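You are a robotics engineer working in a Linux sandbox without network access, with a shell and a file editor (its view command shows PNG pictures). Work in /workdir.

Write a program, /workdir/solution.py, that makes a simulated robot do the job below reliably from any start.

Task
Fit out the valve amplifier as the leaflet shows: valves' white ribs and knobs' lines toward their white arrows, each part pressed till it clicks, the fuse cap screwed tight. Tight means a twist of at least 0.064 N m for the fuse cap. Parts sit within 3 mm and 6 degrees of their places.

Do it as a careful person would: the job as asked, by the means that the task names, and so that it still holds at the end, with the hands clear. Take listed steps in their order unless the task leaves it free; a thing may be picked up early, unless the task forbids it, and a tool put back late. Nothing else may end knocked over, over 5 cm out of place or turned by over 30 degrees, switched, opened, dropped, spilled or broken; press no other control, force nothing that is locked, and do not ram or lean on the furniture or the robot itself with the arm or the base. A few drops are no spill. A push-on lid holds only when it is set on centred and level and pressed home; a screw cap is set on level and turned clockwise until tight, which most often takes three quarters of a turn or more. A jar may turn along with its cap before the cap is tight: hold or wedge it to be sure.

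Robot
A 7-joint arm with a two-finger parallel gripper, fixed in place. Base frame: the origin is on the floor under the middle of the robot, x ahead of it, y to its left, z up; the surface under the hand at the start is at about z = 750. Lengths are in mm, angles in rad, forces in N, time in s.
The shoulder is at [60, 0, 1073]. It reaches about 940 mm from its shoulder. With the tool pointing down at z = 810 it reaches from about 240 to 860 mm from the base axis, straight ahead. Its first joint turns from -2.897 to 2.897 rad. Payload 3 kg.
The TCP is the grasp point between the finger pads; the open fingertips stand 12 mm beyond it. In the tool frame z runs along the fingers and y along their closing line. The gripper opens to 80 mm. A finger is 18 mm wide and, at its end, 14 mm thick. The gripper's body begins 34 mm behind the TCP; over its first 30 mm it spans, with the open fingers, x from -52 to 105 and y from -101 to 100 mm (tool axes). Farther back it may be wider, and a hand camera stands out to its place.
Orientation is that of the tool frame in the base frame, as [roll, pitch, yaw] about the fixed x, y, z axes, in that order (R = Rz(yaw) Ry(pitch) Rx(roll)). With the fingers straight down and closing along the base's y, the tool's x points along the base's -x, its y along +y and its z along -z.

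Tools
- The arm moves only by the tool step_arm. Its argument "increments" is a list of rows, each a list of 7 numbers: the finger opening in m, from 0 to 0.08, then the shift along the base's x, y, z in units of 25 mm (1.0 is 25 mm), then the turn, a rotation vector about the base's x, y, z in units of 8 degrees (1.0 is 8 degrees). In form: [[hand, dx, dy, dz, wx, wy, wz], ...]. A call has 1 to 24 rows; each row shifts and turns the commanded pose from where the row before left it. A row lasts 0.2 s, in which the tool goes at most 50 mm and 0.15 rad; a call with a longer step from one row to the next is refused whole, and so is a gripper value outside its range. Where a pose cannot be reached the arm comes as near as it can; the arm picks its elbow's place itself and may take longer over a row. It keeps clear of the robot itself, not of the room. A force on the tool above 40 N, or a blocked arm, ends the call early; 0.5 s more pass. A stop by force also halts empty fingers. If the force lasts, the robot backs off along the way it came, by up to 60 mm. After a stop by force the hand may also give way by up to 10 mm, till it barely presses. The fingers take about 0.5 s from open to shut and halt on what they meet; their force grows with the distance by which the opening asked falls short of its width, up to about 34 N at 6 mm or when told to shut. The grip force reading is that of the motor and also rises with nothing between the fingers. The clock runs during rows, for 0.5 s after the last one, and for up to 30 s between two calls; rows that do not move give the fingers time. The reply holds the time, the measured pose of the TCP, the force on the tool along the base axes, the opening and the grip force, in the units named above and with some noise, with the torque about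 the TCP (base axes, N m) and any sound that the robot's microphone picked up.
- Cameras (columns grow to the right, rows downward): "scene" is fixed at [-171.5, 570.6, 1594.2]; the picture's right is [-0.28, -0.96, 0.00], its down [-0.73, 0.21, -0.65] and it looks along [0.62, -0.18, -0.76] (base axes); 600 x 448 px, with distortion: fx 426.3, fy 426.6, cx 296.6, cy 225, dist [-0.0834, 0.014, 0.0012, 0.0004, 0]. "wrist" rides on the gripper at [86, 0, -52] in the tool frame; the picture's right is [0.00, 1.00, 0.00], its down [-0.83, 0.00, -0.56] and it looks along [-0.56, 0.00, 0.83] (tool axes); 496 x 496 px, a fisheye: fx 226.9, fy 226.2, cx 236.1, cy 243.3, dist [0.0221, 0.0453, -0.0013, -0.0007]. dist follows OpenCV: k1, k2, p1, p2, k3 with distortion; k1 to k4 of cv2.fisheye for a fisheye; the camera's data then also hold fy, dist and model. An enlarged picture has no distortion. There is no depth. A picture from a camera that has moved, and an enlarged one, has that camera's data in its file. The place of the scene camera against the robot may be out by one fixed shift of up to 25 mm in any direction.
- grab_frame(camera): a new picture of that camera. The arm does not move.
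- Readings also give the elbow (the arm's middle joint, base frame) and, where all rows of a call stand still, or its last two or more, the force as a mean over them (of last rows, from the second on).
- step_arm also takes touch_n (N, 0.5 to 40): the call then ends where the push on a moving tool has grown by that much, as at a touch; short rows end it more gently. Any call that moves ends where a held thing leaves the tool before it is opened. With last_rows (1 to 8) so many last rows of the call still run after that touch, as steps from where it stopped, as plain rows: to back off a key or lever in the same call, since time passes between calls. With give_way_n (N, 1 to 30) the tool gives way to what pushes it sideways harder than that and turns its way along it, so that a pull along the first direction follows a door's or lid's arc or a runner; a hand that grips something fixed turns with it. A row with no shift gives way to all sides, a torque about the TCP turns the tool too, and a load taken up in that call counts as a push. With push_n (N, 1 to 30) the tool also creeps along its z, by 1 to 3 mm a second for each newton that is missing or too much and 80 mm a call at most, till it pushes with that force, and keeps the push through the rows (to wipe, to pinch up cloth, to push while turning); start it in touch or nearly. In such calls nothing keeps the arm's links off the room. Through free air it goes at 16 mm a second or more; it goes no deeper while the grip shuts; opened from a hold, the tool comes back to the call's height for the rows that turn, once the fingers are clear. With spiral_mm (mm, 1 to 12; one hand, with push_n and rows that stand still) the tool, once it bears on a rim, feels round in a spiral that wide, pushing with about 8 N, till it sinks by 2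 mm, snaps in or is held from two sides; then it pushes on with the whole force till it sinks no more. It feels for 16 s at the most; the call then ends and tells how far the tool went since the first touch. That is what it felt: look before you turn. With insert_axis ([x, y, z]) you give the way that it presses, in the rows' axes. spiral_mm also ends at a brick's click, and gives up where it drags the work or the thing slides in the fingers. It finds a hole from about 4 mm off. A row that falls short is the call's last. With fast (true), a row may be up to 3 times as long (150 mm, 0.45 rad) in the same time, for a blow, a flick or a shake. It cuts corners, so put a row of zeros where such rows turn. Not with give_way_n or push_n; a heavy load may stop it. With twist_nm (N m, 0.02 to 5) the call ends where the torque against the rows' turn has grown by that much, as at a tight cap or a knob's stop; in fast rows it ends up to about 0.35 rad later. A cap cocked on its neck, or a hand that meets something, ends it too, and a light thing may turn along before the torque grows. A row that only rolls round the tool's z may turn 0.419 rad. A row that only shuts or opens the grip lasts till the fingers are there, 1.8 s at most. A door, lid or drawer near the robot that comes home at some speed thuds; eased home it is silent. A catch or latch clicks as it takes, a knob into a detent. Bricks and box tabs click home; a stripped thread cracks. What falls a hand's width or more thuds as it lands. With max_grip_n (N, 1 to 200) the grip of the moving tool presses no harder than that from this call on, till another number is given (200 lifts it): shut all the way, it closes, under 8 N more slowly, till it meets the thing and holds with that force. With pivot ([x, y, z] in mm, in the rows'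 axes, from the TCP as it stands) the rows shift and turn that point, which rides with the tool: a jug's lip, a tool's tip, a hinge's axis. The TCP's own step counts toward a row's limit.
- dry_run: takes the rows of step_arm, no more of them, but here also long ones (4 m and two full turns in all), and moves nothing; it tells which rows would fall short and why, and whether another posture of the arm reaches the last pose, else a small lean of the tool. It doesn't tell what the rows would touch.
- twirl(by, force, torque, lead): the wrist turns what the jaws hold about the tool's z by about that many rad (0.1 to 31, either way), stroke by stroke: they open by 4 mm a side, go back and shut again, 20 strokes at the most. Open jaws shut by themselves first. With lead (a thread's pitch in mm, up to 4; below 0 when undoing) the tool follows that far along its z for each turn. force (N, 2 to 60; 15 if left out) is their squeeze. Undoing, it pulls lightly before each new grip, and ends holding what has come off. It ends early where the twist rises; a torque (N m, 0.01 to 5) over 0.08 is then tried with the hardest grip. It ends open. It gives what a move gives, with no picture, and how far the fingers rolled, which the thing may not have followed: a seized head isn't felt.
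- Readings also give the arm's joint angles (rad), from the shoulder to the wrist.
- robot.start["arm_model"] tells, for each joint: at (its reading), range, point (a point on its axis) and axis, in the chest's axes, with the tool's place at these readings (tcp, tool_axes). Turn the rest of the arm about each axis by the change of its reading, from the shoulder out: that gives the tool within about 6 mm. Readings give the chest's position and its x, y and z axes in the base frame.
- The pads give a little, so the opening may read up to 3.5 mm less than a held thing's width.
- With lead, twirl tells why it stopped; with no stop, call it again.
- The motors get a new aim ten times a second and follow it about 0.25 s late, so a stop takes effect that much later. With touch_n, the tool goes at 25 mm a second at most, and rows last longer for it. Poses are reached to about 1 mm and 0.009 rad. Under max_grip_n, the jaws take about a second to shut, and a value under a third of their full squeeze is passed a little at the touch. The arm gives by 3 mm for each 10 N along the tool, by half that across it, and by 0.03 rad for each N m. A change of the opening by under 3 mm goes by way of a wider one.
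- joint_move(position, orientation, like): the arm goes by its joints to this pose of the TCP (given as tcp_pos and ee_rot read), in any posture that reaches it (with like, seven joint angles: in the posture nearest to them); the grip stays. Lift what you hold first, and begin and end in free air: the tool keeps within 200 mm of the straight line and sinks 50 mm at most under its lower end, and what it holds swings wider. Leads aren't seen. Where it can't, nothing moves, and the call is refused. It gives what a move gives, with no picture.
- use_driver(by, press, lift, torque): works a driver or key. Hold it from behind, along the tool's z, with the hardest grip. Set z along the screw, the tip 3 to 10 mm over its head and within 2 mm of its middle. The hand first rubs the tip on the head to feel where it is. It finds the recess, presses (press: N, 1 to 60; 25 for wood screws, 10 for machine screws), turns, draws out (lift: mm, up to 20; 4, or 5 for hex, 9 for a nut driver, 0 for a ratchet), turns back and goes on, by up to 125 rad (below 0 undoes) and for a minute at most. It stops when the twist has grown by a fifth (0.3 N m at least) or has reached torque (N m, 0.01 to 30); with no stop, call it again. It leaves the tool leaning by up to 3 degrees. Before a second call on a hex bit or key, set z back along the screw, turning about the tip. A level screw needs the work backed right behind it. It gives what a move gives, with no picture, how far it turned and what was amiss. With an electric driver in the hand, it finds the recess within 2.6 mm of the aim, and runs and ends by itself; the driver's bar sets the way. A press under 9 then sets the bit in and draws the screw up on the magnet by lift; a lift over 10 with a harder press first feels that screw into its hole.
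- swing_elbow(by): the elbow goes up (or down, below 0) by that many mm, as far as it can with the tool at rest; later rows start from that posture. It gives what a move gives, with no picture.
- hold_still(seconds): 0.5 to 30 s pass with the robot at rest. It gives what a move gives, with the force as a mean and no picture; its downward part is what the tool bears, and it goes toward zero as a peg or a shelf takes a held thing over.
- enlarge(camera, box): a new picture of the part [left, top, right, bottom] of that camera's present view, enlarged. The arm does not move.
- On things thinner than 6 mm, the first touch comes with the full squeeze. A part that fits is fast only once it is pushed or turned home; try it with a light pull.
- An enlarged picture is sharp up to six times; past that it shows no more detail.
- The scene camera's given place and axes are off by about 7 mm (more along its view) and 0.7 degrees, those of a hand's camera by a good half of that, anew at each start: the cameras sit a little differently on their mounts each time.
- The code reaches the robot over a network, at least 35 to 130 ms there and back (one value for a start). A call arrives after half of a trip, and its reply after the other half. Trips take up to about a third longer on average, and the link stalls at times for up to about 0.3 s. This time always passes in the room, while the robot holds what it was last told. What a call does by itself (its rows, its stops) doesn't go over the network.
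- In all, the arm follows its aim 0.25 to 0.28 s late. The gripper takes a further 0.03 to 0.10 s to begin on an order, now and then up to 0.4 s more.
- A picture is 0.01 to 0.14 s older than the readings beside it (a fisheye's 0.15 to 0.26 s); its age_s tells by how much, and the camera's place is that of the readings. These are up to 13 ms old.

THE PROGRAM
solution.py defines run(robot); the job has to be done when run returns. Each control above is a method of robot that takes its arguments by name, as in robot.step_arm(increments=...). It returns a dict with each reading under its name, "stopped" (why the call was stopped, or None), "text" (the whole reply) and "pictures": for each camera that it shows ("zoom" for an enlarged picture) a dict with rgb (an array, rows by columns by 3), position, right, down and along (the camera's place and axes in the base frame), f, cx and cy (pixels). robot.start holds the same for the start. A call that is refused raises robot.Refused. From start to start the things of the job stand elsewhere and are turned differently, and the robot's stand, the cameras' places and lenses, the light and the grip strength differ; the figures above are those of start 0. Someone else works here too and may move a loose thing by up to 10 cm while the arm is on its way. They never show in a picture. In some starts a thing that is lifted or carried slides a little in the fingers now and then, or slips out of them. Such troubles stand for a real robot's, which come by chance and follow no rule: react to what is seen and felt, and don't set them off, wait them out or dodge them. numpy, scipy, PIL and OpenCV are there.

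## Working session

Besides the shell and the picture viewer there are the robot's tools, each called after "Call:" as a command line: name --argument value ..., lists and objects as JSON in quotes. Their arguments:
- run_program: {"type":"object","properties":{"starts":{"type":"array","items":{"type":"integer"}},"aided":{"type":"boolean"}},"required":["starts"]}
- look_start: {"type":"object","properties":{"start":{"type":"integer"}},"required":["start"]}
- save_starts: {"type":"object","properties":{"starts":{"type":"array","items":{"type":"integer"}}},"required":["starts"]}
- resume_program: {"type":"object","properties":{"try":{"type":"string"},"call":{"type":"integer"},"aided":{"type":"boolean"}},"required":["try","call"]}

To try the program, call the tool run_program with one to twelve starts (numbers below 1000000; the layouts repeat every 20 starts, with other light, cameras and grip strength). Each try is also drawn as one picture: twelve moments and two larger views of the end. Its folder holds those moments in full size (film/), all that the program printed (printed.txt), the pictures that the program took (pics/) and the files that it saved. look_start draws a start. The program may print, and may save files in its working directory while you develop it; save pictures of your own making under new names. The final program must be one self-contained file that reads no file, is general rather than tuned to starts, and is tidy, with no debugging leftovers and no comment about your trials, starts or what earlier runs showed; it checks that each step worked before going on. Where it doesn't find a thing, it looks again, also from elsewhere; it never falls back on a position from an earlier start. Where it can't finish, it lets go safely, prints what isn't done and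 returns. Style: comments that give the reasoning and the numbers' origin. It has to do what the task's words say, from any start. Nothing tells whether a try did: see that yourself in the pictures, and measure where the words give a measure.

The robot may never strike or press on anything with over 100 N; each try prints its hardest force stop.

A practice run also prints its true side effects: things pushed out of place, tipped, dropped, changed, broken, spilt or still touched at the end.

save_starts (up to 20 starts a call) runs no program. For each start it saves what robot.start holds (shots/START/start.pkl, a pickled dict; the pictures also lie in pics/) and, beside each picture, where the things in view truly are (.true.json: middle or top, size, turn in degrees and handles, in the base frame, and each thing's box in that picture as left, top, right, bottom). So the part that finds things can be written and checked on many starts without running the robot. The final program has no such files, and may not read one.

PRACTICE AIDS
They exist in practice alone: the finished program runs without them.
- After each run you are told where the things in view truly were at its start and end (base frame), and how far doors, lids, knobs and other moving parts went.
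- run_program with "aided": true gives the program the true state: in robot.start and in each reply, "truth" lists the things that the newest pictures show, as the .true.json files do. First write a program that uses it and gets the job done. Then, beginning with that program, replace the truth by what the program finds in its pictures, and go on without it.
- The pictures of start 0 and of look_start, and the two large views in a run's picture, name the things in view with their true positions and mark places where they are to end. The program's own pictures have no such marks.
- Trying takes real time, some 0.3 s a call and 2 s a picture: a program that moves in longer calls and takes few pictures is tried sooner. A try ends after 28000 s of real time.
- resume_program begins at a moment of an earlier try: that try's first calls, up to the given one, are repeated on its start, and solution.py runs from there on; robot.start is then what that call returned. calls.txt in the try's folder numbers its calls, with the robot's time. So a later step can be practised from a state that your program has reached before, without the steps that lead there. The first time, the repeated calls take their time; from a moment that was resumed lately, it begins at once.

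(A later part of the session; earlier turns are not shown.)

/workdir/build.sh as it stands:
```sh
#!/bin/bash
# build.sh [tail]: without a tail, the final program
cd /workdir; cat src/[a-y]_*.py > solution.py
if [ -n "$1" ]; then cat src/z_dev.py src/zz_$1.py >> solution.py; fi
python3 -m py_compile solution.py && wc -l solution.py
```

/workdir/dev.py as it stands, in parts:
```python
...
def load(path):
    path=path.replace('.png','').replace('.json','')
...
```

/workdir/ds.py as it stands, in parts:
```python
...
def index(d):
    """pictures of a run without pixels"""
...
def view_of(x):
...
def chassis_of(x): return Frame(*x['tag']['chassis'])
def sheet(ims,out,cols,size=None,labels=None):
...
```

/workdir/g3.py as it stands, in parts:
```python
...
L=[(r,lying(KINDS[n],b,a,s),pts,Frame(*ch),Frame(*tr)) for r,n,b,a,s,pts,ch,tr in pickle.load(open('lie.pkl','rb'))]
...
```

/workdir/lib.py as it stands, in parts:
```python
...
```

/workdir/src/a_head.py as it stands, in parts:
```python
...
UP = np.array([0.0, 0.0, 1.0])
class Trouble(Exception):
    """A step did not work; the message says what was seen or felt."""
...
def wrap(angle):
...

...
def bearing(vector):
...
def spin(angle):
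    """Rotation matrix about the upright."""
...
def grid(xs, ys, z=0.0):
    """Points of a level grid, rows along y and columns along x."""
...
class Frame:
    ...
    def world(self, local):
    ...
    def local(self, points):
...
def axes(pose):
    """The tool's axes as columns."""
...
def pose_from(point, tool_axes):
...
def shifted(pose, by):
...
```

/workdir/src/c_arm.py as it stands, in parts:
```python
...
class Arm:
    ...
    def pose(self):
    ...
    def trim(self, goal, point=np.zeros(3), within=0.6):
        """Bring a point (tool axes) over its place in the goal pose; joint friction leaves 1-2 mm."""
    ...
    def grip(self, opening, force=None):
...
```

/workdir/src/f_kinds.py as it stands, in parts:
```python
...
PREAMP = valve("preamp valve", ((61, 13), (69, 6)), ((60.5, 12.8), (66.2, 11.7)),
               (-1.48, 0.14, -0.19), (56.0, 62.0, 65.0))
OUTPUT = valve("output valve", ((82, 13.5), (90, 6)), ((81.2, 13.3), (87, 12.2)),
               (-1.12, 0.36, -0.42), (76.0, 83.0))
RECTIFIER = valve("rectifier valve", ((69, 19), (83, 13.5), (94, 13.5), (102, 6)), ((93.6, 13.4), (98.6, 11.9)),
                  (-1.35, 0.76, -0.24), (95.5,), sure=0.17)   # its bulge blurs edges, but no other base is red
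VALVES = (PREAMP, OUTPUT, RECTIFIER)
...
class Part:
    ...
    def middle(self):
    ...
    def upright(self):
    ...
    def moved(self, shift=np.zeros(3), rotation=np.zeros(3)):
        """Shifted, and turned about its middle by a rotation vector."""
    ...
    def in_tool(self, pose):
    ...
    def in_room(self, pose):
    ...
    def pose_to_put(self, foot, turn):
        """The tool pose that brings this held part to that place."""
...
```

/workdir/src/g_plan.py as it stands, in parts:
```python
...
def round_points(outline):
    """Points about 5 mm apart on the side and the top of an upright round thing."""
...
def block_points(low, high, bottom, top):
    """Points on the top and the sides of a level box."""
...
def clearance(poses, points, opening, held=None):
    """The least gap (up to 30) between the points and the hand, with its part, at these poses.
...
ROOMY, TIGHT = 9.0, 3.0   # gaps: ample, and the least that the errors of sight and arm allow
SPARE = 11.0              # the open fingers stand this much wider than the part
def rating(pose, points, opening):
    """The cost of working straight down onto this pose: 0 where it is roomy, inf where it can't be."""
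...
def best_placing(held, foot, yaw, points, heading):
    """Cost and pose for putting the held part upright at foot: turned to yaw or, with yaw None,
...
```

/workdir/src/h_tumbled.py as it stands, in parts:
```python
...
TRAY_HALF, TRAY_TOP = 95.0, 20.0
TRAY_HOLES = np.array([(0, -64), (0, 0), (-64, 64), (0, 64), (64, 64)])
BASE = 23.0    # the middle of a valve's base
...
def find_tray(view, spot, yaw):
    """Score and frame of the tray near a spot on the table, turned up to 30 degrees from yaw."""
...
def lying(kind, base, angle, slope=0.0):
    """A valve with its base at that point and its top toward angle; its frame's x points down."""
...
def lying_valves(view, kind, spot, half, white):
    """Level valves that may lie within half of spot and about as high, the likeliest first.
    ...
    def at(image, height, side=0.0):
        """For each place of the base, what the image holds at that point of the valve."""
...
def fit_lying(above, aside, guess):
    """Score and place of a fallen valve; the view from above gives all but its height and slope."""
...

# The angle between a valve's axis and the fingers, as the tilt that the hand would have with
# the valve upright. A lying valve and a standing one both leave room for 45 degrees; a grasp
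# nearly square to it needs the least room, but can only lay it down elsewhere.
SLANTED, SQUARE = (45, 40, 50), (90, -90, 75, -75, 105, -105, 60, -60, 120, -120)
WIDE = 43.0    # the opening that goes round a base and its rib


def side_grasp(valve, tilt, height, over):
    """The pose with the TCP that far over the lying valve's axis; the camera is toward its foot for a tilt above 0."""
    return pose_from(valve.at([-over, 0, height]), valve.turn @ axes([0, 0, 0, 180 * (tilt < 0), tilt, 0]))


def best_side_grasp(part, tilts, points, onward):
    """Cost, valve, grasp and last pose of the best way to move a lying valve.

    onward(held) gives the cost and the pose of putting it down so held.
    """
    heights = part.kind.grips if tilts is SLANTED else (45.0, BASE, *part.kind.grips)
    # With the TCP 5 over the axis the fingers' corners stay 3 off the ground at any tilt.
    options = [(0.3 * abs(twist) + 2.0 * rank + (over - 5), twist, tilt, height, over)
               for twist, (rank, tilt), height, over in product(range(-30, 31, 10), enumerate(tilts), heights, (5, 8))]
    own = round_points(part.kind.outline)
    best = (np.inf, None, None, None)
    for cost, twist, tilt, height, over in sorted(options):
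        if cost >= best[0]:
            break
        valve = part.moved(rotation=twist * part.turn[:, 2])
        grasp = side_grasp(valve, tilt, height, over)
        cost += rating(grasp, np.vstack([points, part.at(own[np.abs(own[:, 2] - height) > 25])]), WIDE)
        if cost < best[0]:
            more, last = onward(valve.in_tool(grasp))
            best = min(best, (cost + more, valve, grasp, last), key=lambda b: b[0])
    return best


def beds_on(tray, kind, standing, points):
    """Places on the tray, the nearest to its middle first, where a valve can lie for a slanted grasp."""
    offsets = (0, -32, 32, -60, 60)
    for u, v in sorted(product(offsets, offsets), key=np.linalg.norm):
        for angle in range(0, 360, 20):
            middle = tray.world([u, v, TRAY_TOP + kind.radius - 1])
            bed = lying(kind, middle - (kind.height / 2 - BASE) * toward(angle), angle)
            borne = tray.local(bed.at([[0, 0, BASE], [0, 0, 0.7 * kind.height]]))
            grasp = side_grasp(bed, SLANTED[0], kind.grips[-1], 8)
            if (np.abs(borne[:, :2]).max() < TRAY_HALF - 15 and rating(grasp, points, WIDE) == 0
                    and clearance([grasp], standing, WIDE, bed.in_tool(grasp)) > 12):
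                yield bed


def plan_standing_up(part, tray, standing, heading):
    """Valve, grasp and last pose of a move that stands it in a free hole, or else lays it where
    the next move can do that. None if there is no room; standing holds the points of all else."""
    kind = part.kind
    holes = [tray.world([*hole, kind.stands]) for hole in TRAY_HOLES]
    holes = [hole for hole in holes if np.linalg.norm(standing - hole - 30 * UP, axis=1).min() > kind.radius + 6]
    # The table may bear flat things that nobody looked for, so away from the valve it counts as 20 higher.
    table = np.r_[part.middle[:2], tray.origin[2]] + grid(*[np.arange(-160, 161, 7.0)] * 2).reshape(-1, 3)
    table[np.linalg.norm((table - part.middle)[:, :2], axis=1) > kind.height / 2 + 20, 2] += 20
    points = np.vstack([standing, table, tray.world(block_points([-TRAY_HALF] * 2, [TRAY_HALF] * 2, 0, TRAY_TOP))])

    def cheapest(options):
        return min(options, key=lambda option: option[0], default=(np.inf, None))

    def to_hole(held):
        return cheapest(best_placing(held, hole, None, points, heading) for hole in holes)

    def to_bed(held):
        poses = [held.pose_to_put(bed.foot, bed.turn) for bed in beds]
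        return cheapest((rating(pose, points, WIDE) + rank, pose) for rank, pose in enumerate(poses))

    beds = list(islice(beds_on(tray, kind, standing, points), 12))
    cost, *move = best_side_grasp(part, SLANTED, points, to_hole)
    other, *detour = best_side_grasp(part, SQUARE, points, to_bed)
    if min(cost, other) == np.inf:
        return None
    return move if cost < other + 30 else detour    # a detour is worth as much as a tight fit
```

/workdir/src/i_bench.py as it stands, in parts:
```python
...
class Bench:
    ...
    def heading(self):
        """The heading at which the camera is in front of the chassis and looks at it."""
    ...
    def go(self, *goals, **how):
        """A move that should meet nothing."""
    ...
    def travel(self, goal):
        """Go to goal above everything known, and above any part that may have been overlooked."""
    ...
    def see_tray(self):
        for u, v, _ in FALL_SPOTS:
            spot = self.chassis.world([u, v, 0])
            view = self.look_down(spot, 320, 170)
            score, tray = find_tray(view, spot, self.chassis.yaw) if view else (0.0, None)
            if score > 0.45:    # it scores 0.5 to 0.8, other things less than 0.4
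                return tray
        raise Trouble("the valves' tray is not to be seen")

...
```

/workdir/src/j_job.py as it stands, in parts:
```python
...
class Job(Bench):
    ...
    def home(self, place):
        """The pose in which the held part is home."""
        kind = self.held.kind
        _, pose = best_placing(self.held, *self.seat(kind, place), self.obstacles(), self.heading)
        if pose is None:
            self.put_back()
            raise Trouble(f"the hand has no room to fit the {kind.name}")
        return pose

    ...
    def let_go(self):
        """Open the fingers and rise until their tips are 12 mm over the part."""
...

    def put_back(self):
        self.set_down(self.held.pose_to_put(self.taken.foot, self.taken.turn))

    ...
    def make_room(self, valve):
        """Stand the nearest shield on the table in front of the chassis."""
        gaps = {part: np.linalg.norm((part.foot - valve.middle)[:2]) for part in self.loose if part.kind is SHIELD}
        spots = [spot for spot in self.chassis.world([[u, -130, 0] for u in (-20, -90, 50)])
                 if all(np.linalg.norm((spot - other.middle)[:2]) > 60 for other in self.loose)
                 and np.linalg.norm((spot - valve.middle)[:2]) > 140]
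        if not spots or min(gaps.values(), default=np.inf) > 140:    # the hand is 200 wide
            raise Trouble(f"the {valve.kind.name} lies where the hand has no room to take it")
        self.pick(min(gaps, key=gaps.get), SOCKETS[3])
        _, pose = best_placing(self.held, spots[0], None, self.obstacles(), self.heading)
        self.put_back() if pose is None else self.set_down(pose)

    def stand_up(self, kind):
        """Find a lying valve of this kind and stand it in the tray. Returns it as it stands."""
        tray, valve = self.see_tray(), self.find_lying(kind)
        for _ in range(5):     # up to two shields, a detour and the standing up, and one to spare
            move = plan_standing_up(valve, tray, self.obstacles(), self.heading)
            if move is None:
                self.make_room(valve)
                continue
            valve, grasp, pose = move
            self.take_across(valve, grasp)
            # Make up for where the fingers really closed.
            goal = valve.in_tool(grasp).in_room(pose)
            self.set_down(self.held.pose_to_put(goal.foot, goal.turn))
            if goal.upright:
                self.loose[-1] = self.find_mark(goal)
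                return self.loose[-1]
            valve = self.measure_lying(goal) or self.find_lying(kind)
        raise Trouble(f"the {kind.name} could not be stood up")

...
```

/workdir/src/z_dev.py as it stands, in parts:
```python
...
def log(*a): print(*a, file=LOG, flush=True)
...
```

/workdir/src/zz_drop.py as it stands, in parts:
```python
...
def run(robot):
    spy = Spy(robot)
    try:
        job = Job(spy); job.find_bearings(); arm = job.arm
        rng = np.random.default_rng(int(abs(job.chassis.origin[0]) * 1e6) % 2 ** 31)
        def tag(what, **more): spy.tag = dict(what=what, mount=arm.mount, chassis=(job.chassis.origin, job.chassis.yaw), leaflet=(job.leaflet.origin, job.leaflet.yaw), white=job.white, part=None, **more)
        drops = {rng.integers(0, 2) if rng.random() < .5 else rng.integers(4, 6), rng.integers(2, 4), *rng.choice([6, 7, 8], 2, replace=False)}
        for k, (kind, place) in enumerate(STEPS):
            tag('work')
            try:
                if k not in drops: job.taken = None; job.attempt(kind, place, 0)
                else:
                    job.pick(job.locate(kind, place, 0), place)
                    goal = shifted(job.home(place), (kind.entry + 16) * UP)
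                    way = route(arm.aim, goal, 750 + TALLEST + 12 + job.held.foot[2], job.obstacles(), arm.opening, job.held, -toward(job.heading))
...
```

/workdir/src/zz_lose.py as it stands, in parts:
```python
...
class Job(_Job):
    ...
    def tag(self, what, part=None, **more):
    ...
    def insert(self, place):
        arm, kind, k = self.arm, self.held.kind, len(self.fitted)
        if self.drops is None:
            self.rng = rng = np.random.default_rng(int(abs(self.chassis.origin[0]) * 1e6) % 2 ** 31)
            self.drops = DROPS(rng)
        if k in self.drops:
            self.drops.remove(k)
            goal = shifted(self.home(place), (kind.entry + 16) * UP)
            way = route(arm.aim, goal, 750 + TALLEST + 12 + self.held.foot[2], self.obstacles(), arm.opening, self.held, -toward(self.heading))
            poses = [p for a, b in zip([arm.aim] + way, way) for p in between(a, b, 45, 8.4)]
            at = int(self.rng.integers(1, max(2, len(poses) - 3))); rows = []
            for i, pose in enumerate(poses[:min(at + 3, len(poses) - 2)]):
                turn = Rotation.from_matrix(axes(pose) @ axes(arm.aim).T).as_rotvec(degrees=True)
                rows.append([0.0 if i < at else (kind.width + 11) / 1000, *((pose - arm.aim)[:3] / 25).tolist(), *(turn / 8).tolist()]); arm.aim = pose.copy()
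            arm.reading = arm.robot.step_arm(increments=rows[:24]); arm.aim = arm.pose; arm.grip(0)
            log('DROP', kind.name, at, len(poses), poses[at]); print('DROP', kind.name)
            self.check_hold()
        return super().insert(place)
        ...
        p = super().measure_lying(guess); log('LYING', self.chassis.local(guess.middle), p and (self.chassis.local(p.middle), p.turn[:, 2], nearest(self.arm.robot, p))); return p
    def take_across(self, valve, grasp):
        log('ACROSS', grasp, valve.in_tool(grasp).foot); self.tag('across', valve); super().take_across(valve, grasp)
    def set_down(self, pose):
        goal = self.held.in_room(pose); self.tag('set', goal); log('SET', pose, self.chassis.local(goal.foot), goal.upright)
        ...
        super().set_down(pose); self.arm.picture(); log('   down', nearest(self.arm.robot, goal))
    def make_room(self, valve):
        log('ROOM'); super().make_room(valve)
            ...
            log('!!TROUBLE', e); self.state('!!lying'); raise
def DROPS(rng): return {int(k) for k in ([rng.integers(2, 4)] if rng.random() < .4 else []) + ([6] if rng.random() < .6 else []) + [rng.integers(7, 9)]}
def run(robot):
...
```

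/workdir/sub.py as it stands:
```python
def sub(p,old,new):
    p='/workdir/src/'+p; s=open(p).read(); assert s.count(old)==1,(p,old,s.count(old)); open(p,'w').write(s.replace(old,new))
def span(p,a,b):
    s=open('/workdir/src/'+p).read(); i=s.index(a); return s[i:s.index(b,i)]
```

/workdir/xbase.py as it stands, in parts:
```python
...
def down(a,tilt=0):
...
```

```bash
cd /workdir && cat > g5.py <<'EOF'
from ds import *
X=pickle.load(open('idx6.pkl','rb'))
ims=[];lab=[]
for run in ('420','429','431','421'):
    xs=[x for x in X if x['run'].endswith(run) and 'see_tray' in x['chain']][:3]
    for x in xs:
        v=view_of(x); ch=chassis_of(x); s,t=find_tray(v,x['tag']['spot'],ch.yaw)
        print(run,ch.local(x['tag']['spot']).round(),round(s,2),ch.local(t.origin).round(),round(wrap(t.yaw-ch.yaw)))
        if len(ims)<8 and x in xs[:2]: ims.append(v.rgb); lab.append(f'{run} {s:.2f}')
sheet(ims,'/tmp/a.png',4,size=400,labels=lab)
EOF
timeout 550 python3 g5.py; sed -n '/^SET \[694.35/,/^DROP/p' runs/039_start426/x.txt | cut -c1-230 | head -48
```

```text
420 [310. -35.   0.] 0.45 [321. -95.   0.] 14
420 [ 110. -150.    0.] 0.35 [313. -97.   0.] 14
420 [ 60. -10.   0.] 0.21 [ 216. -119.    0.] 14
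429 [310. -35.   0.] 0.43 [322.   3.   0.] 6
429 [ 110. -150.    0.] 0.3 [69.  7.  0.] 0
429 [ 60. -10.   0.] 0.32 [312.   1.   0.] 6
431 [310. -35.   0.] 0.43 [310. -47.   0.] 6
431 [ 110. -150.    0.] 0.32 [-4.  6.  0.] 0
431 [ 60. -10.   0.] 0.24 [298. -17.   0.] 4
421 [310. -35.   0.] 0.72 [327. -75.   0.] 20
421 [310. -35.   0.] 0.72 [327. -75.   0.] 20
421 [310. -35.   0.] 0.72 [327. -75.   0.] 20
SET [694.35  75.43 850.95  47.14  44.41   0.04] [ 280.46 -101.83    6.  ] True
   held err [-0.99 -2.38 -0.24] tilt 87 yaw -9.0
272 393.7 move<go<travel 24 [701.9  72.8 965.7   4.9  20.    0.2] F [0.4 0.5 1. ] o 26.0 
273 397.1 move<go<travel 14 [694.5  77.7 873.3  47.   44.1  -0.1] F [ 0.8  0.5 -0.6] o 26.0 
274 397.9 settle<travel<set_down 1 [694.4  77.7 873.4  47.   44.1  -0.1] F [ 0.3  0.2 -0.5] o 26.0 
275 398.8 move<trim<set_down 2 [694.6  76.6 873.1  47.   44.1  -0.1] F [ 0.2  0.4 -1.1] o 26.0 
276 399.8 move<trim<set_down 2 [694.9  75.4 872.9  47.   44.1  -0.1] F [ 0.6  0.8 -0.2] o 26.0 
277 400.8 move<trim<set_down 2 [694.7  76.7 872.9  47.   44.1  -0.1] F [-0.3  0.9 -1.4] o 26.0 
278 402.3 move<lower<set_down 6 [694.4  76.3 864.   47.   44.   -0.1] F [-0.5 -0.6  0.6] o 26.0 ['stopped in row 5: the force on the tool changed by as much as was asked; the commanded pos']
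279 403.3 move<lower<set_down 4 [694.3  76.2 863.9  47.   44.   -0.1] F [-0.8 -0.2  1.9] o 26.0 ['stopped in row 2: the force on the tool changed by as much as was asked; the commanded pos']
280 420.6 lower<set_down<set_down 2 [694.4  78.8 863.2  46.7  44.    0.5] F [0.3 0.2 7.4] o 26.2 ['the tool went since the first touch: [-0.2, 2.4, -0.6]']
!!TROUBLE the rectifier valve does not go into its hole
!!lying []
STEP rectifier valve [-128.   -4.] 2
282 422.3 move<go<attempt 5 [694.8  77.9 878.5  46.7  44.    0.5] F [ 0.4 -0.2 -1.6] o 26.2 
SET [714.49  57.32 796.9  -99.38 -40.34   0.21] [255.73 -27.65  33.39] False
   held err [0.67 1.41 2.51] tilt 5 yaw 172.0
284 427.7 move<go<travel 24 [709.5  62.1 965.2 -62.8 -19.1   0.2] F [-0.2  0.3 -0.2] o 26.2 
285 431.1 move<go<travel 14 [714.5  55.2 819.1 -99.  -40.2   0.2] F [ 0.   0.3 -0.5] o 26.2 
286 431.9 settle<travel<set_down 1 [714.5  55.4 819.3 -99.  -40.3   0.2] F [ 0.2  0.1 -0.4] o 26.2 
287 432.8 move<trim<set_down 2 [715.3  56.6 819.1 -99.  -40.3   0.2] F [ 0.   0.1 -1.7] o 26.2 
288 433.8 move<trim<set_down 2 [715.3  56.6 818.9 -99.  -40.3   0.2] F [-0.6  0.5 -0.4] o 26.2 
289 434.8 move<trim<set_down 2 [715.4  57.7 818.5 -99.  -40.3   0.2] F [ 0.5  0.1 -0.4] o 26.2 
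290 436.7 move<set_down<set_down 7 [714.3  57.1 796.4 -99.  -40.3   0.2] F [ 0.5 -0.3 -1.3] o 26.2 
291 437.7 grip<let_go<set_down 2 [714.3  57.1 796.5 -99.  -40.3   0.2] F [-0. -0. -0.] o 36.7 
292 438.9 move<go<let_go 3 [713.9  57.3 814.7 -99.  -40.3   0.2] F [-0.1 -0.   0.2] o 36.7 
   down err [-0.3  -3.96  0.06] tilt 85 yaw -5.0
294 439.9 move<go<attempt 2 [713.4  57.2 835.9 -99.  -40.2   0.2] F [ 0.3 -0.2 -0.5] o 36.7 
296 445.4 move<go<travel 24 [472.8 354.6 957.8  28.2  -5.3  -0.2] F [ 0.2  0.6 -0.2] o 36.7 
297 447.0 move<go<travel 5 [435.4 399.9 956.8  47.3  -0.   -0.2] F [-0.5 -0.2 -0.5] o 36.7 
298 447.8 settle<travel<look_from 1 [435.6 399.7 956.8  47.2   0.1  -0.2] F [0.  0.2 0.1] o 36.7 
300 449.9 move<go<travel 7 [458.8 387.8 957.5  82.3  -0.   -0.1] F [-0.1 -0.5 -0.3] o 36.7 
301 450.7 settle<travel<look_from 1 [458.7 387.8 957.4  82.2  -0.   -0.1] F [-0.4 -0.4 -0.2] o 36.7 
303 453.6 move<go<travel 11 [422.6 420.3 957.7  12.4   0.2  -0.2] F [-0.2  1.5 -0.1] o 36.7 
304 454.5 settle<travel<look_from 1 [422.7 420.3 957.7  12.4   0.2  -0.2] F [-0.1  0.1 -0.4] o 36.7 
306 456.8 move<go<travel 8 [262.3 449.4 989.5  47.2   0.1  -0.2] F [ 0.4  0.3 -0.1] o 36.7 
307 457.6 settle<travel<look_from 1 [262.4 449.4 989.5  47.2   0.1  -0.2] F [0.1 0.  0.2] o 36.7 
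309 462.3 move<go<travel 19 [ 753.3   95.8 1039.7   47.2   -0.    -0.2] F [-0.1  0.8  0.2] o 36.7 
310 463.1 settle<travel<look_from 1 [ 753.2   95.9 1039.9   47.2    0.1   -0.2] F [ 0.3  0.3 -0.3] o 36.7 
312 466.9 move<go<travel 13 [414.2 185.4 990.4  47.2  -0.   -0.2] F [ 0.  -0.5  0.3] o 36.7 
313 467.6 settle<travel<look_from 1 [414.2 185.3 990.5  47.2  -0.   -0.2] F [ 0.2 -0.   0.3] o 36.7 
315 470.9 move<go<travel 12 [397.9 596.3 989.4  47.2  -0.   -0.2] F [ 0.1 -0.5  0.1] o 36.7 
316 471.7 settle<travel<look_from 1 [397.9 596.2 989.6  47.2   0.1  -0.2] F [-0.  -0.1  0. ] o 36.7 
318 476.0 move<go<travel 17 [612.7 -26.4 988.5  47.2   0.1  -0.2] F [-0.9 -0.1 -0.1] o 36.7 
319 476.8 settle<travel<look_from 1 [612.7 -26.2 988.5  47.2   0.1  -0.2] F [-0.2 -0.4 -0.1] o 36.7 
321 481.1 move<go<travel 16 [271.  397.  967.8  87.3   0.1  -0.3] F [-0.5 -0.4  0.2] o 36.7 
322 481.8 settle<travel<look_from 1 [271.1 396.9 967.9  87.3   0.1  -0.3] F [ 0.2  0.1 -0.2] o 36.7 
324 486.6 move<go<travel 19 [ 761.3   43.1 1016.6   87.3    0.1   -0.2] F [-0.4 -0.1  0.2] o 36.7 
```

View /tmp/a.png

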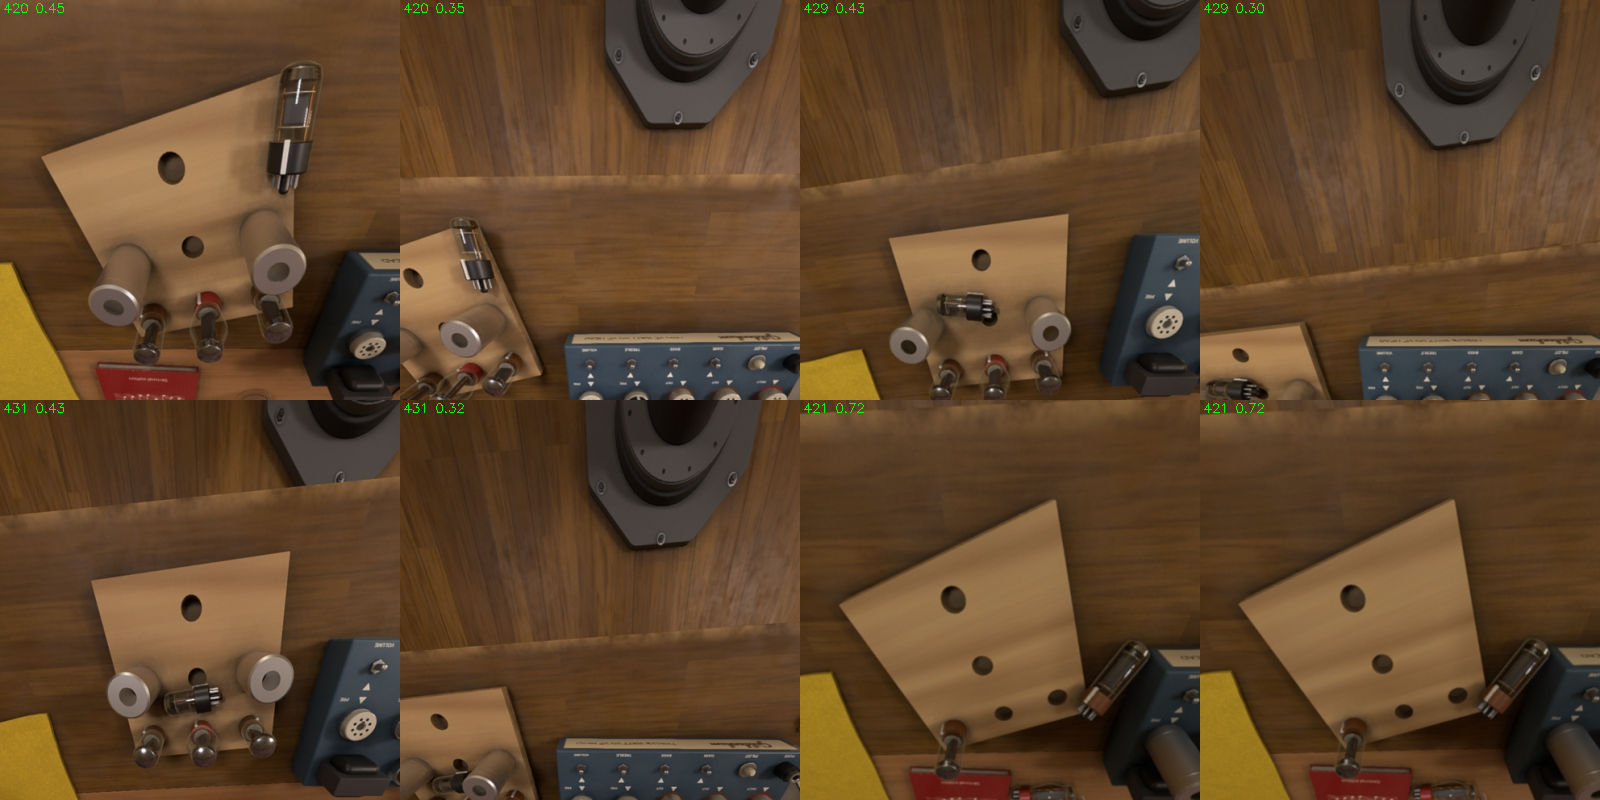

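```bash
cd /workdir && cat > g6.py <<'EOF'
from ds import *
X=pickle.load(open('idx6.pkl','rb'))
ims=[];lab=[]
for run,kind in (('421',RECTIFIER),('424',OUTPUT),('428',RECTIFIER),('423',RECTIFIER)):
    xs=[x for x in X if x['run'].endswith(run) and 'measure_lying' in x['chain']][:9]
    n=0
    for x in xs:
        v=view_of(x); ch=chassis_of(x); W=x['tag']['white']
        if 'look_down' in x['chain']:
            above=v; again=lying_valves(v,kind,x['tag']['spot'],70,W); s=f'{run} above {len(again)}'
            print(run,'above',v.pose.round(),[(ch.local(a.middle).round(),round(bearing(a.turn[:,2]))) for a in again])
        else:
            sc,p=fit_lying(above,v,again[0]); s=f'{run} side {sc:.2f}'; print('    ',v.pose.round(),round(sc,2),ch.local(p.middle).round(),p.turn[:,2])
        if n<6: ims.append(v.rgb); lab.append(s); n+=1
    while n<6: ims.append(v.rgb*0); lab.append(''); n+=1
sheet(ims,'/tmp/a.png',6,size=280,labels=lab)
EOF
timeout 550 python3 g6.py
```

```text
Traceback (most recent call last):
  File "/workdir/g6.py", line 15, in <module>
    while n<6: ims.append(v.rgb*0); lab.append(''); n+=1
                          ^
NameError: name 'v' is not defined
```

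View /tmp/a.png

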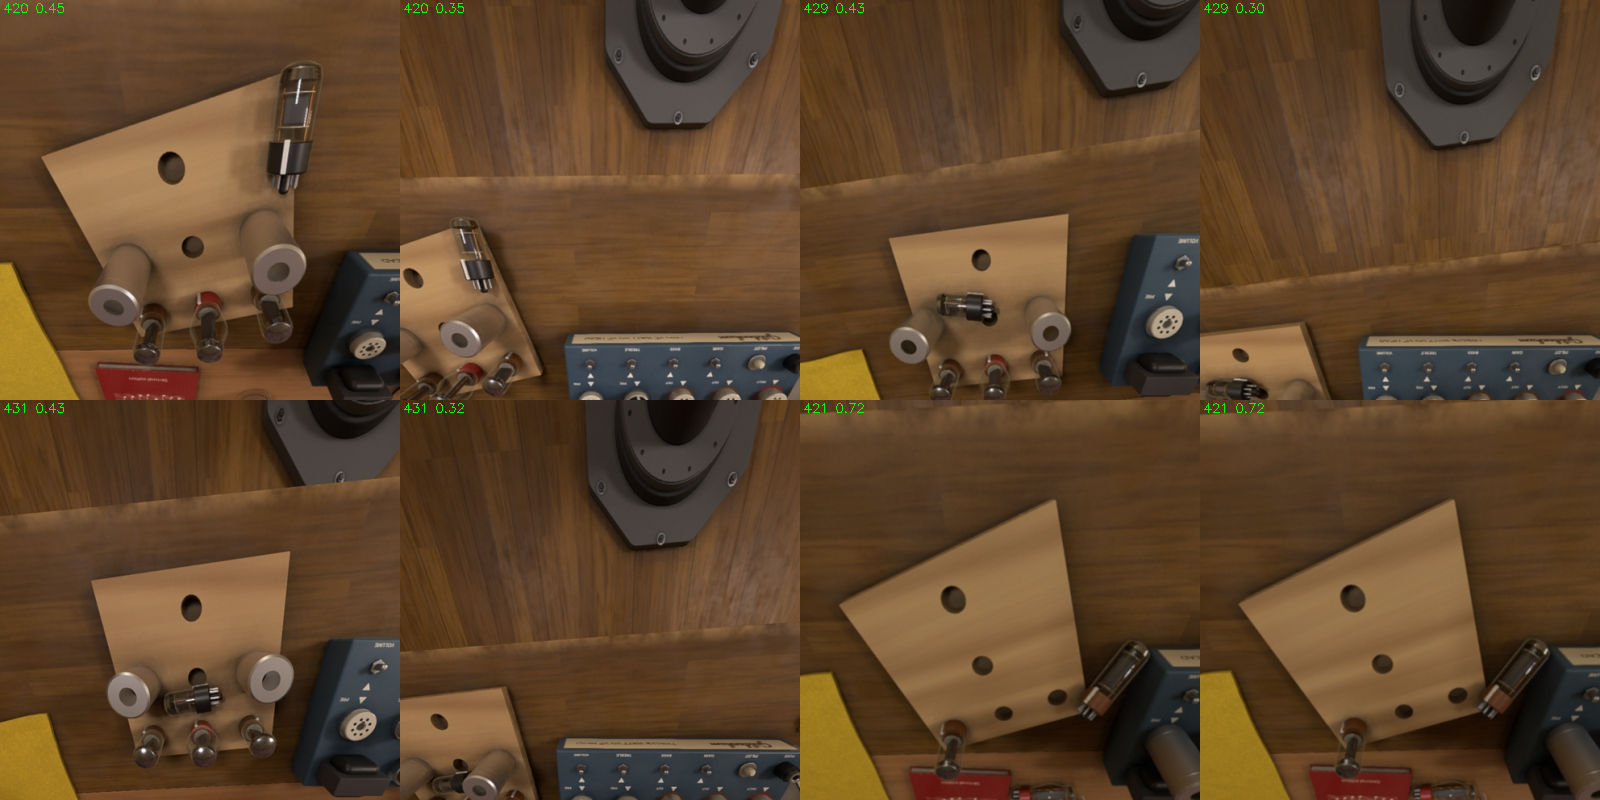

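```bash
cd /workdir && sed -i "s/ims.append(v.rgb\*0)/ims.append(np.zeros((496,496,3)))/" g6.py && timeout 550 python3 g6.py
```

```text
424 above [830. 226. 879.  46.  12.  -0.] [(array([287., 151.,  18.]), -104)]
     [823. 290. 906. -13.  12.  -0.] 0.38 [288. 151.  14.] [-0.17 -0.99  0.01]
424 above [827. 213. 880.  46.  12.  -0.] []
424 above [825. 210. 879.  46.  12.  -0.] []
424 above [823. 205. 879.  46.  12.  -0.] []
423 above [725. 246. 944.  42.  -0.  -0.] [(array([199., -42.,  28.]), -152)]
     [710. 158. 919. 118.  12.  -0.] 0.21 [194. -39.  17.] [-0.86 -0.5  -0.08]
     [654. 260. 916. -62.  12.  -0.] 0.16 [195. -42.  29.] [-0.81 -0.43 -0.4 ]
     [629. 234. 916. -27.  12.  -0.] 0.29 [196. -41.  19.] [-0.86 -0.5   0.07]
423 above [726. 242. 945.  42.  -0.  -0.] [(array([199., -42.,  28.]), -152)]
     [711. 157. 916. 118.  12.  -0.] 0.24 [200. -43.  20.] [-0.87 -0.47  0.14]
     [655. 258. 916. -62.  12.  -0.] 0.16 [195. -42.  29.] [-0.82 -0.42 -0.39]
     [630. 232. 917. -27.  12.  -0.] 0.29 [196. -40.  18.] [-0.86 -0.5   0.07]
423 above [723. 244. 945.  42.  -0.  -0.] [(array([199., -42.,  28.]), -152)]
```

View /tmp/a.png

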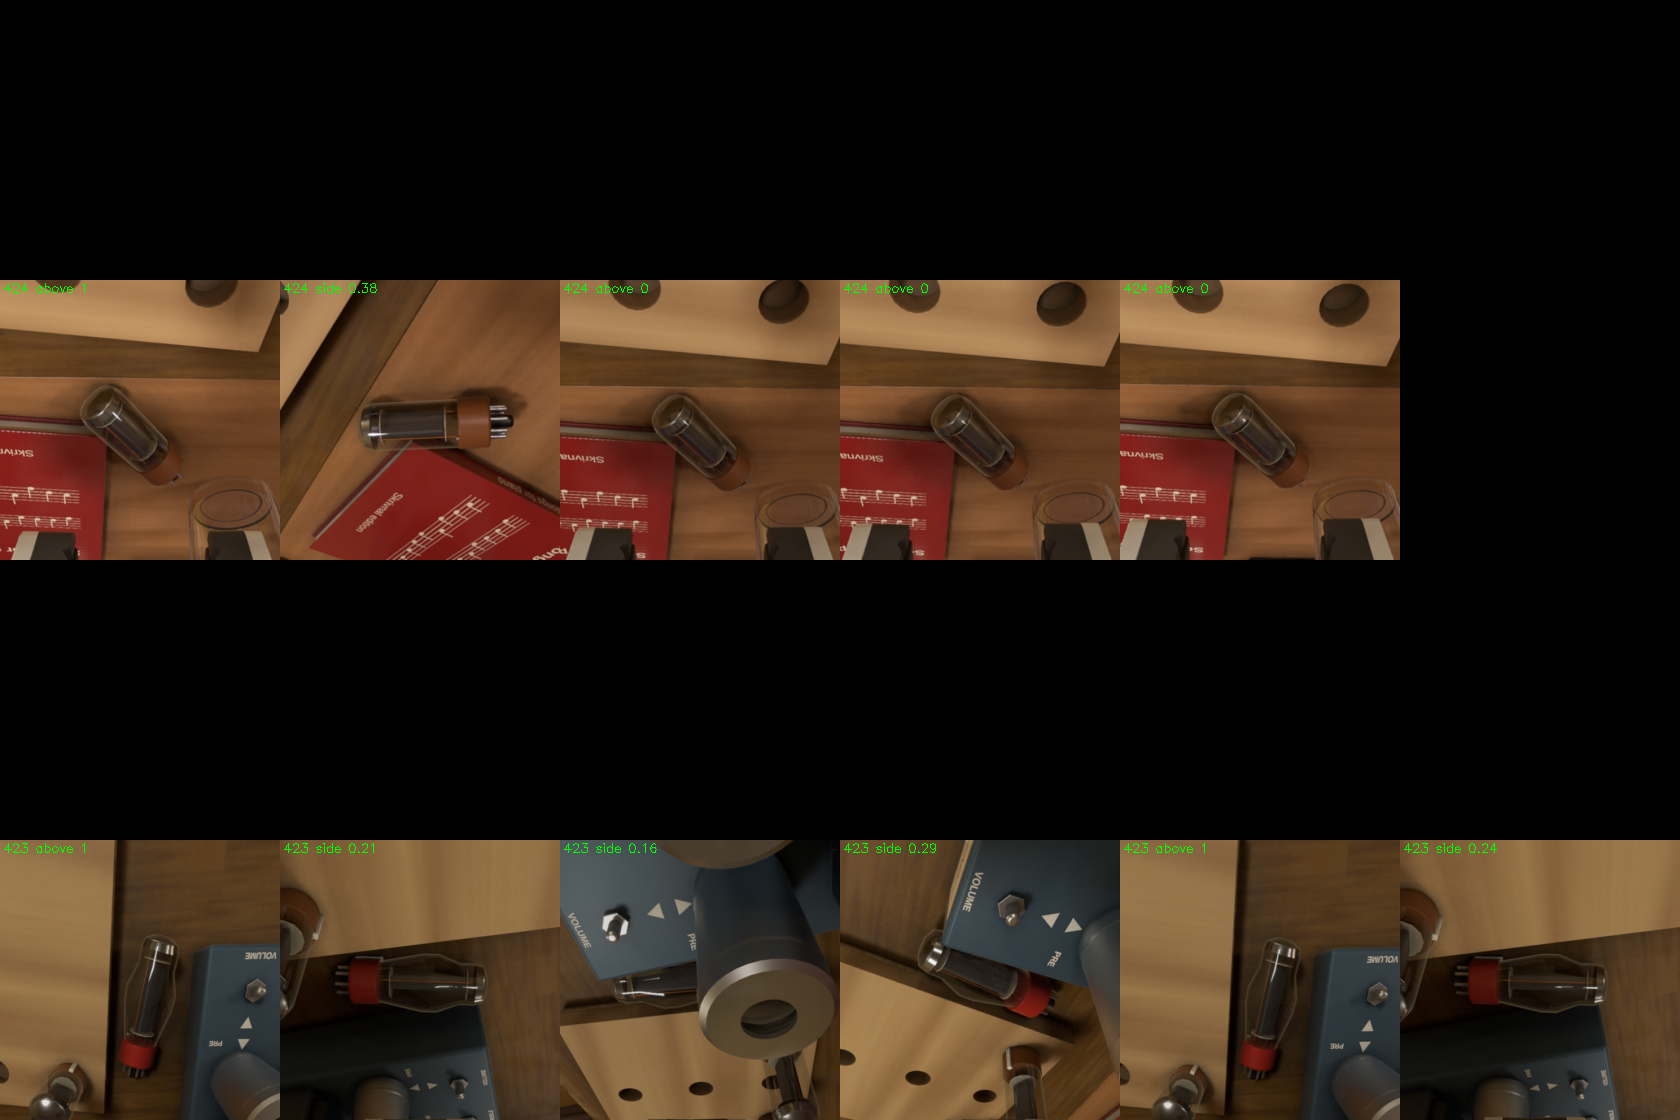

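```bash
cd /workdir && rm -rf src_bak3 && cp -r src src_bak3 && python3 - <<'EOF'
from sub import *
sub('h_tumbled.py', span('h_tumbled.py', "# The angle between a valve's axis and the fingers", "def beds_on"), '''# The angle between a valve's axis and the fingers, as the tilt that the hand would have with
# the valve upright. A lying valve and a standing one both leave room for 45 degrees; the other
# grasps need less room, but can only lay it down elsewhere.
SLANTED = (45, 40, 50)
ANY_TILT = (90, -90, 75, -75, 105, -105, 60, -60, 120, -120, 135, -135)


@dataclass
class Move:
    """A way to move a lying valve: as it lies once gripped, the grasp, its opening and the last pose."""
    valve: Part
    grasp: np.ndarray
    opening: float
    last: np.ndarray

    @property
    def over(self):
        """The pose from which the fingers come down on the valve."""
        return shifted(self.grasp, -35 * self.valve.turn[:, 0])


def side_grasp(valve, tilt, height, over):
    """The pose with the TCP that far over the lying valve's axis; the camera is toward its foot for a tilt above 0."""
    return pose_from(valve.at([-over, 0, height]), valve.turn @ axes([0, 0, 0, 180 * (tilt < 0), tilt, 0]))


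def opening_for(kind, height, skew=0.0):
    """An opening that leaves the 18 mm wide pads 4.5 mm on each side of a lying valve."""
    girth = 2 * np.interp(height + np.arange(-12, 13), *np.transpose(kind.outline)).max()
    return (girth + 18 * abs(np.sin(np.radians(skew)))) / np.cos(np.radians(skew)) + 9


def best_move(part, tilts, heights, skews, points, onward):
    """Cost and move of the best grasp of a lying valve; onward(held) gives cost and pose of putting it down.

    The hand may lean round the valve's axis (twist), and it may come down askew, since the
    fingers square the valve up as they shut. With the TCP 5 over the axis, their corners stay 3 off the ground.
    """
    options = [(0.3 * abs(twist) + 2.0 * rank + (over - 5) + abs(skew), twist, tilt, height, over, skew)
               for twist, (rank, tilt), height, over, skew
               in product(range(-30, 31, 10), enumerate(tilts), heights, (5, 9), skews)]
    near, own = points[np.linalg.norm(points - part.middle, axis=1) < 300], round_points(part.kind.outline)
    best = (np.inf, None)
    for cost, twist, tilt, height, over, skew in sorted(options):
        if cost >= best[0]:
            break
        valve = part.moved(rotation=twist * part.turn[:, 2]).moved(rotation=skew * UP)
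        valve = valve.moved(part.at(height * UP) - valve.at(height * UP))
        move = Move(valve, side_grasp(valve, tilt, height, over), opening_for(part.kind, height, skew), None)
        around = np.vstack([near, part.at(own[np.abs(own[:, 2] - height) > 35])])
        cost += rating(move.grasp, around, move.opening)
        if cost < best[0] and clearance([move.over], near, move.opening) > TIGHT:
            more, move.last = onward(valve.in_tool(move.grasp))
            best = min(best, (cost + more, move), key=lambda b: b[0])
    return best


''')
sub('h_tumbled.py', '''            grasp = side_grasp(bed, SLANTED[0], kind.grips[-1], 8)
            if (np.abs(borne[:, :2]).max() < TRAY_HALF - 15 and rating(grasp, points, WIDE) == 0
                    and clearance([grasp], standing, WIDE, bed.in_tool(grasp)) > 12):
''', '''            grasp = side_grasp(bed, SLANTED[0], kind.grips[-1], 9)
            if (np.abs(borne[:, :2]).max() < TRAY_HALF - 15 and rating(grasp, points, kind.width + SPARE) == 0
                    and clearance([grasp], standing, kind.width + SPARE, bed.in_tool(grasp)) > 12):
''')
s=open('src/h_tumbled.py').read()
i=s.index('def plan_standing_up')
s=s[:i]+'''def plan_standing_up(part, tray, standing, heading):
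    """A move that stands a lying valve in a free hole, or else lays it where the next move can
    do that. None if there is no room; standing holds the points of all else."""
    kind = part.kind
    holes = [tray.world([*hole, kind.stands]) for hole in TRAY_HOLES]
    holes = [hole for hole in holes if np.linalg.norm(standing - hole - 30 * UP, axis=1).min() > kind.radius + 6]
    table = np.r_[part.middle[:2], tray.origin[2]] + grid(*[np.arange(-160, 161, 7.0)] * 2).reshape(-1, 3)
    points = np.vstack([standing, table, tray.world(block_points([-TRAY_HALF] * 2, [TRAY_HALF] * 2, 0, TRAY_TOP))])
    beds = list(islice(beds_on(tray, kind, standing, points), 12))

    def cheapest(options):
        return min(options, key=lambda option: option[0], default=(np.inf, None))

    def to_hole(held):
        return cheapest(best_placing(held, hole, None, points, heading) for hole in holes)

    def to_bed(held):
        poses = [held.pose_to_put(bed.foot, bed.turn) for bed in beds]
        return cheapest((rating(pose, points, 2 * kind.radius + SPARE) + rank, pose) for rank, pose in enumerate(poses))

    cost, move = best_move(part, SLANTED, kind.grips, [0], points, to_hole)
    if cost > 30:    # a detour is worth as much as a tight fit
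        heights = (BASE, 45, kind.height - 25, kind.height - 12)
        other, detour = best_move(part, ANY_TILT, heights, (0, 20, -20, 40, -40), points, to_bed)
        move = move if cost < other + 30 else detour
    return move
'''
open('src/h_tumbled.py','w').write(s)

sub('i_bench.py', "if score > 0.45:    # it scores 0.5 to 0.8, other things less than 0.4", "if score > 0.38:    # it scores 0.42 when laden and 0.75 when bare, other things up to 0.33")

sub('j_job.py', span('j_job.py', "    def set_down(self, pose):", "    def put_back"), '''    def dab_for_hole(self, pose):
        """Try the held valve's pins round pose till they go in; dragging them would turn it in the fingers."""
        arm = self.arm
        # A hole leaves them 1 mm of play, and a grasp errs most along the heading. They are 12 long.
        offsets = product(np.arange(-6, 6.1, 1.5), np.arange(-3, 3.1, 1.5))
        for ahead, aside in sorted(offsets, key=lambda offset: np.hypot(offset[0], 2 * offset[1])):
            spot = shifted(pose, spin(pose[3]) @ [ahead, aside, 0])
            self.go(np.r_[arm.aim[:2], spot[2] + 18, arm.aim[3:]], shifted(spot, 18 * UP), step=10, rest=1)
            arm.move(shifted(spot, 5 * UP), step=4, rest=1, touch_n=4)
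            if arm.pose[2] < pose[2] + 8.5:
                return
        raise Trouble(f"the {self.held.kind.name} does not go into its hole")

    def set_down(self, pose):
        """Put the held part down with the tool at this pose, and note it if it stands."""
        arm, part = self.arm, self.held.in_room(pose)
        self.travel(shifted(pose, 22 * UP))
        arm.trim(shifted(pose, 22 * UP), self.held.foot)
        if part.upright and part.kind in VALVES and part.foot[2] < self.chassis.origin[2] + TRAY_TOP:
            self.dab_for_hole(pose)
        arm.move(np.r_[arm.aim[:2], pose[2:]], step=4, rest=1, touch_n=4)
        self.let_go()
        if part.upright:
            self.loose.append(part)

''')
sub('j_job.py', span('j_job.py', "    def take_across", "    def make_room"), '''    def take_across(self, move):
        arm, kind = self.arm, move.valve.kind
        arm.jaws, high = move.opening, shifted(move.over, 70 * UP)
        self.travel(high)
        # It may lie among things that nobody looked for, so the hand feels its way down.
        met = arm.move(move.over, step=10, rest=1, touch_n=4)
        if not met:
            arm.trim(move.over, within=1.0)
            met = arm.move(move.grasp, step=6, rest=1, touch_n=4)
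        if not met:
            arm.grip(0, kind.squeeze)
        if met or not 22 < arm.opening < move.opening - 3:    # its thinnest glass reads 25
            arm.grip(move.opening)
            self.go(np.r_[move.over[:2], max(move.over[2], arm.aim[2]), move.over[3:]], high, step=10, rest=1)
            raise Trouble(f"the fingers do not get round the lying {kind.name}")
        self.taken, self.held = move.valve, move.valve.in_tool(arm.pose)
        self.held.foot[1] = 0.0
        self.go(move.over, step=9, rest=2)

''')
sub('j_job.py', '''            valve, grasp, pose = move
            self.take_across(valve, grasp)
            # Make up for where the fingers really closed.
            goal = valve.in_tool(grasp).in_room(pose)
''', '''            self.take_across(move)
            # Make up for where the fingers really closed.
            goal = move.valve.in_tool(move.grasp).in_room(move.last)
''')
sub('j_job.py', '''        self.put_back() if pose is None else self.set_down(pose)
''', '''        if pose is None:
            raise Trouble("there is no room to set a shield aside")
        self.set_down(pose)
''')
sub('zz_lose.py', '''    def take_across(self, valve, grasp):
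        log('ACROSS', grasp, valve.in_tool(grasp).foot); self.tag('across', valve); super().take_across(valve, grasp)
''', '''    def take_across(self, m):
        log('ACROSS', m.grasp, m.valve.in_tool(m.grasp).foot, round(m.opening)); self.tag('across', m.valve); super().take_across(m)
''')
EOF
cat > g7.py <<'EOF'
from g3 import *
part=int(sys.argv[1])
for r,p,pts,ch,tray in L[part::2]:
    t0=time.time(); l=tray.local(pts); k=p.kind
    if k is OUTPUT: pts=pts[np.abs(l[:,:2]).max(1)>95]
    for clear in (0,1):
        if clear:
            if k is not PREAMP: break
            pts=pts[np.hypot(np.abs(l[:,0])-64,l[:,1])>25]
        m=plan_standing_up(p,tray,pts,ch.yaw+90)
        if m: break
    if m:
        e=m.valve.in_tool(m.grasp).in_room(m.last); m2=None
        if not e.upright: m2=plan_standing_up(lying(k,e.at(BASE*UP),bearing(e.turn[:,2]),{PREAMP:-3,OUTPUT:-1,RECTIFIER:5}[k]),tray,pts,ch.yaw+90)
        print(r,k.name[:3],ch.local(p.middle).round(),clear,m.grasp.round(),'open',round(m.opening),'UP' if e.upright else ('bed',tray.local(e.middle).round(), m2 and m2.valve.in_tool(m2.grasp).in_room(m2.last).upright),'%.0fs'%(time.time()-t0),flush=True)
    else: print(r,k.name[:3],ch.local(p.middle).round(),'none %.0fs'%(time.time()-t0),flush=True)
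EOF
(timeout 550 python3 g7.py 0 > /tmp/o0 &  timeout 550 python3 g7.py 1 > /tmp/o1; wait); sort /tmp/o0 /tmp/o1
```

```text
400 out [  53. -119.   14.] none 27s
400 rec [-86.   9.  84.] 0 [561. 458. 845. -48.  -9.  20.] open 39 ('bed', array([ -0., -32.,  38.]), np.True_) 4s
401 rec [275. -62.  38.] 0 [713. 154. 797. 172. -39. -13.] open 36 UP 0s
403 out [209.   1.  26.] 0 [742. 208. 797. -49. -25.   0.] open 36 UP 0s
403 out [343. -22.  35.] 0 [768. 133. 793. 152. -46.   0.] open 36 UP 0s
403 pre [239. -86.  35.] 1 [673. 174. 792.  95.  -4. -20.] open 35 ('bed', array([  0., -32.,  34.]), np.True_) 18s
406 out [269. 132.  15.] 0 [848. 259. 770. 176. -16.   0.] open 35 ('bed', array([ 0., -0., 34.]), np.True_) 1s
406 pre [285. -45.  34.] 1 [730. 126. 793. 184. -28.   0.] open 63 ('bed', array([ -0., -60.,  34.]), np.True_) 31s
406 rec [-123.  -35.   77.] 0 [416. 433. 841. 119. -30. -23.] open 36 UP 0s
408 pre [ 317. -128.   35.] 0 [717.  45. 792. -60. -53.   0.] open 35 UP 10s
411 out [409.  27.  29.] 0 [876.  78. 778. -60. -12.  18.] open 36 ('bed', array([-0.,  0., 34.]), np.True_) 1s
411 pre [ 61. -38.  68.] none 33s
412 out [195.  11.  48.] 0 [708. 244. 802. 124.  32.   0.] open 35 ('bed', array([-0.,  0., 34.]), np.True_) 1s
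412 pre [258. -38.  35.] 1 [726. 158. 794.  73.  12. -10.] open 63 ('bed', array([ -0., -60.,  34.]), np.True_) 33s
412 rec [263.   2.  44.] 0 [737. 208. 812. -39. -36.   0.] open 47 ('bed', array([  0., -32.,  38.]), np.True_) 2s
417 out [-60. -42.  68.] 0 [545. 397. 827.  88.   1. -10.] open 59 ('bed', array([-0., -0., 34.]), np.True_) 20s
417 pre [185.   1.  14.] none 29s
417 rec [201. -70.  18.] 0 [655. 177. 780.  50.  23. -22.] open 40 ('bed', array([-0.,  0., 38.]), np.True_) 3s
419 out [ -8. 224.  15.] 0 [694. 516. 770. 208. -14.   0.] open 39 ('bed', array([ 0.,  0., 34.]), np.True_) 1s
419 pre [176. -68.  15.] 0 [613. 176. 773.  59.   3.   0.] open 43 ('bed', array([ 32., -60.,  34.]), np.True_) 13s
419 rec [177.  92.  18.] none 9s
420 pre [ 249. -178.   35.] 0 [662. 133. 792.  56.  10. -30.] open 35 ('bed', array([ 32., -60.,  34.]), np.True_) 6s
421 rec [242. 153.  18.] none 1s
422 rec [204.  34.  18.] none 12s
423 rec [197. -41.  18.] none 13s
424 out [289. 152.  15.] none 1s
425 out [261. -41.  35.] 0 [742. 145. 793. -84. -46.   0.] open 36 UP 0s
426 out [377. 119.  15.] none 1s
426 rec [274. -28.  38.] 0 [722. 124. 795.  32.  -5.   0.] open 47 ('bed', array([  0., -32.,  38.]), np.True_) 1s
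428 rec [ 54. 262.  18.] 0 [759. 521. 774. 198. -34. -12.] open 39 ('bed', array([ 32., -32.,  38.]), np.True_) 1s
429 pre [349. -14.  35.] 1 [767.  71. 794. -50.   3.  20.] open 39 ('bed', array([ 32., -32.,  34.]), np.True_) 16s
430 rec [-51. -45.  72.] 0 [507. 436. 833. 153.   4. -10.] open 56 ('bed', array([ -0., -32.,  38.]), np.True_) 4s
431 pre [313. -25.  35.] none 16s
```

```bash
cd /workdir && python3 - <<'EOF'
from sub import *
sub('zz_lose.py',"at = int(self.rng.integers(1, max(2, len(poses) - 3)))","at = int(self.rng.integers(1, min(7, max(2, len(poses) - 3))))")
sub('zz_lose.py',"if rng.random() < .4 else","if rng.random() < .5 else")
EOF
./build.sh lose
```

```text
2008 solution.py
```

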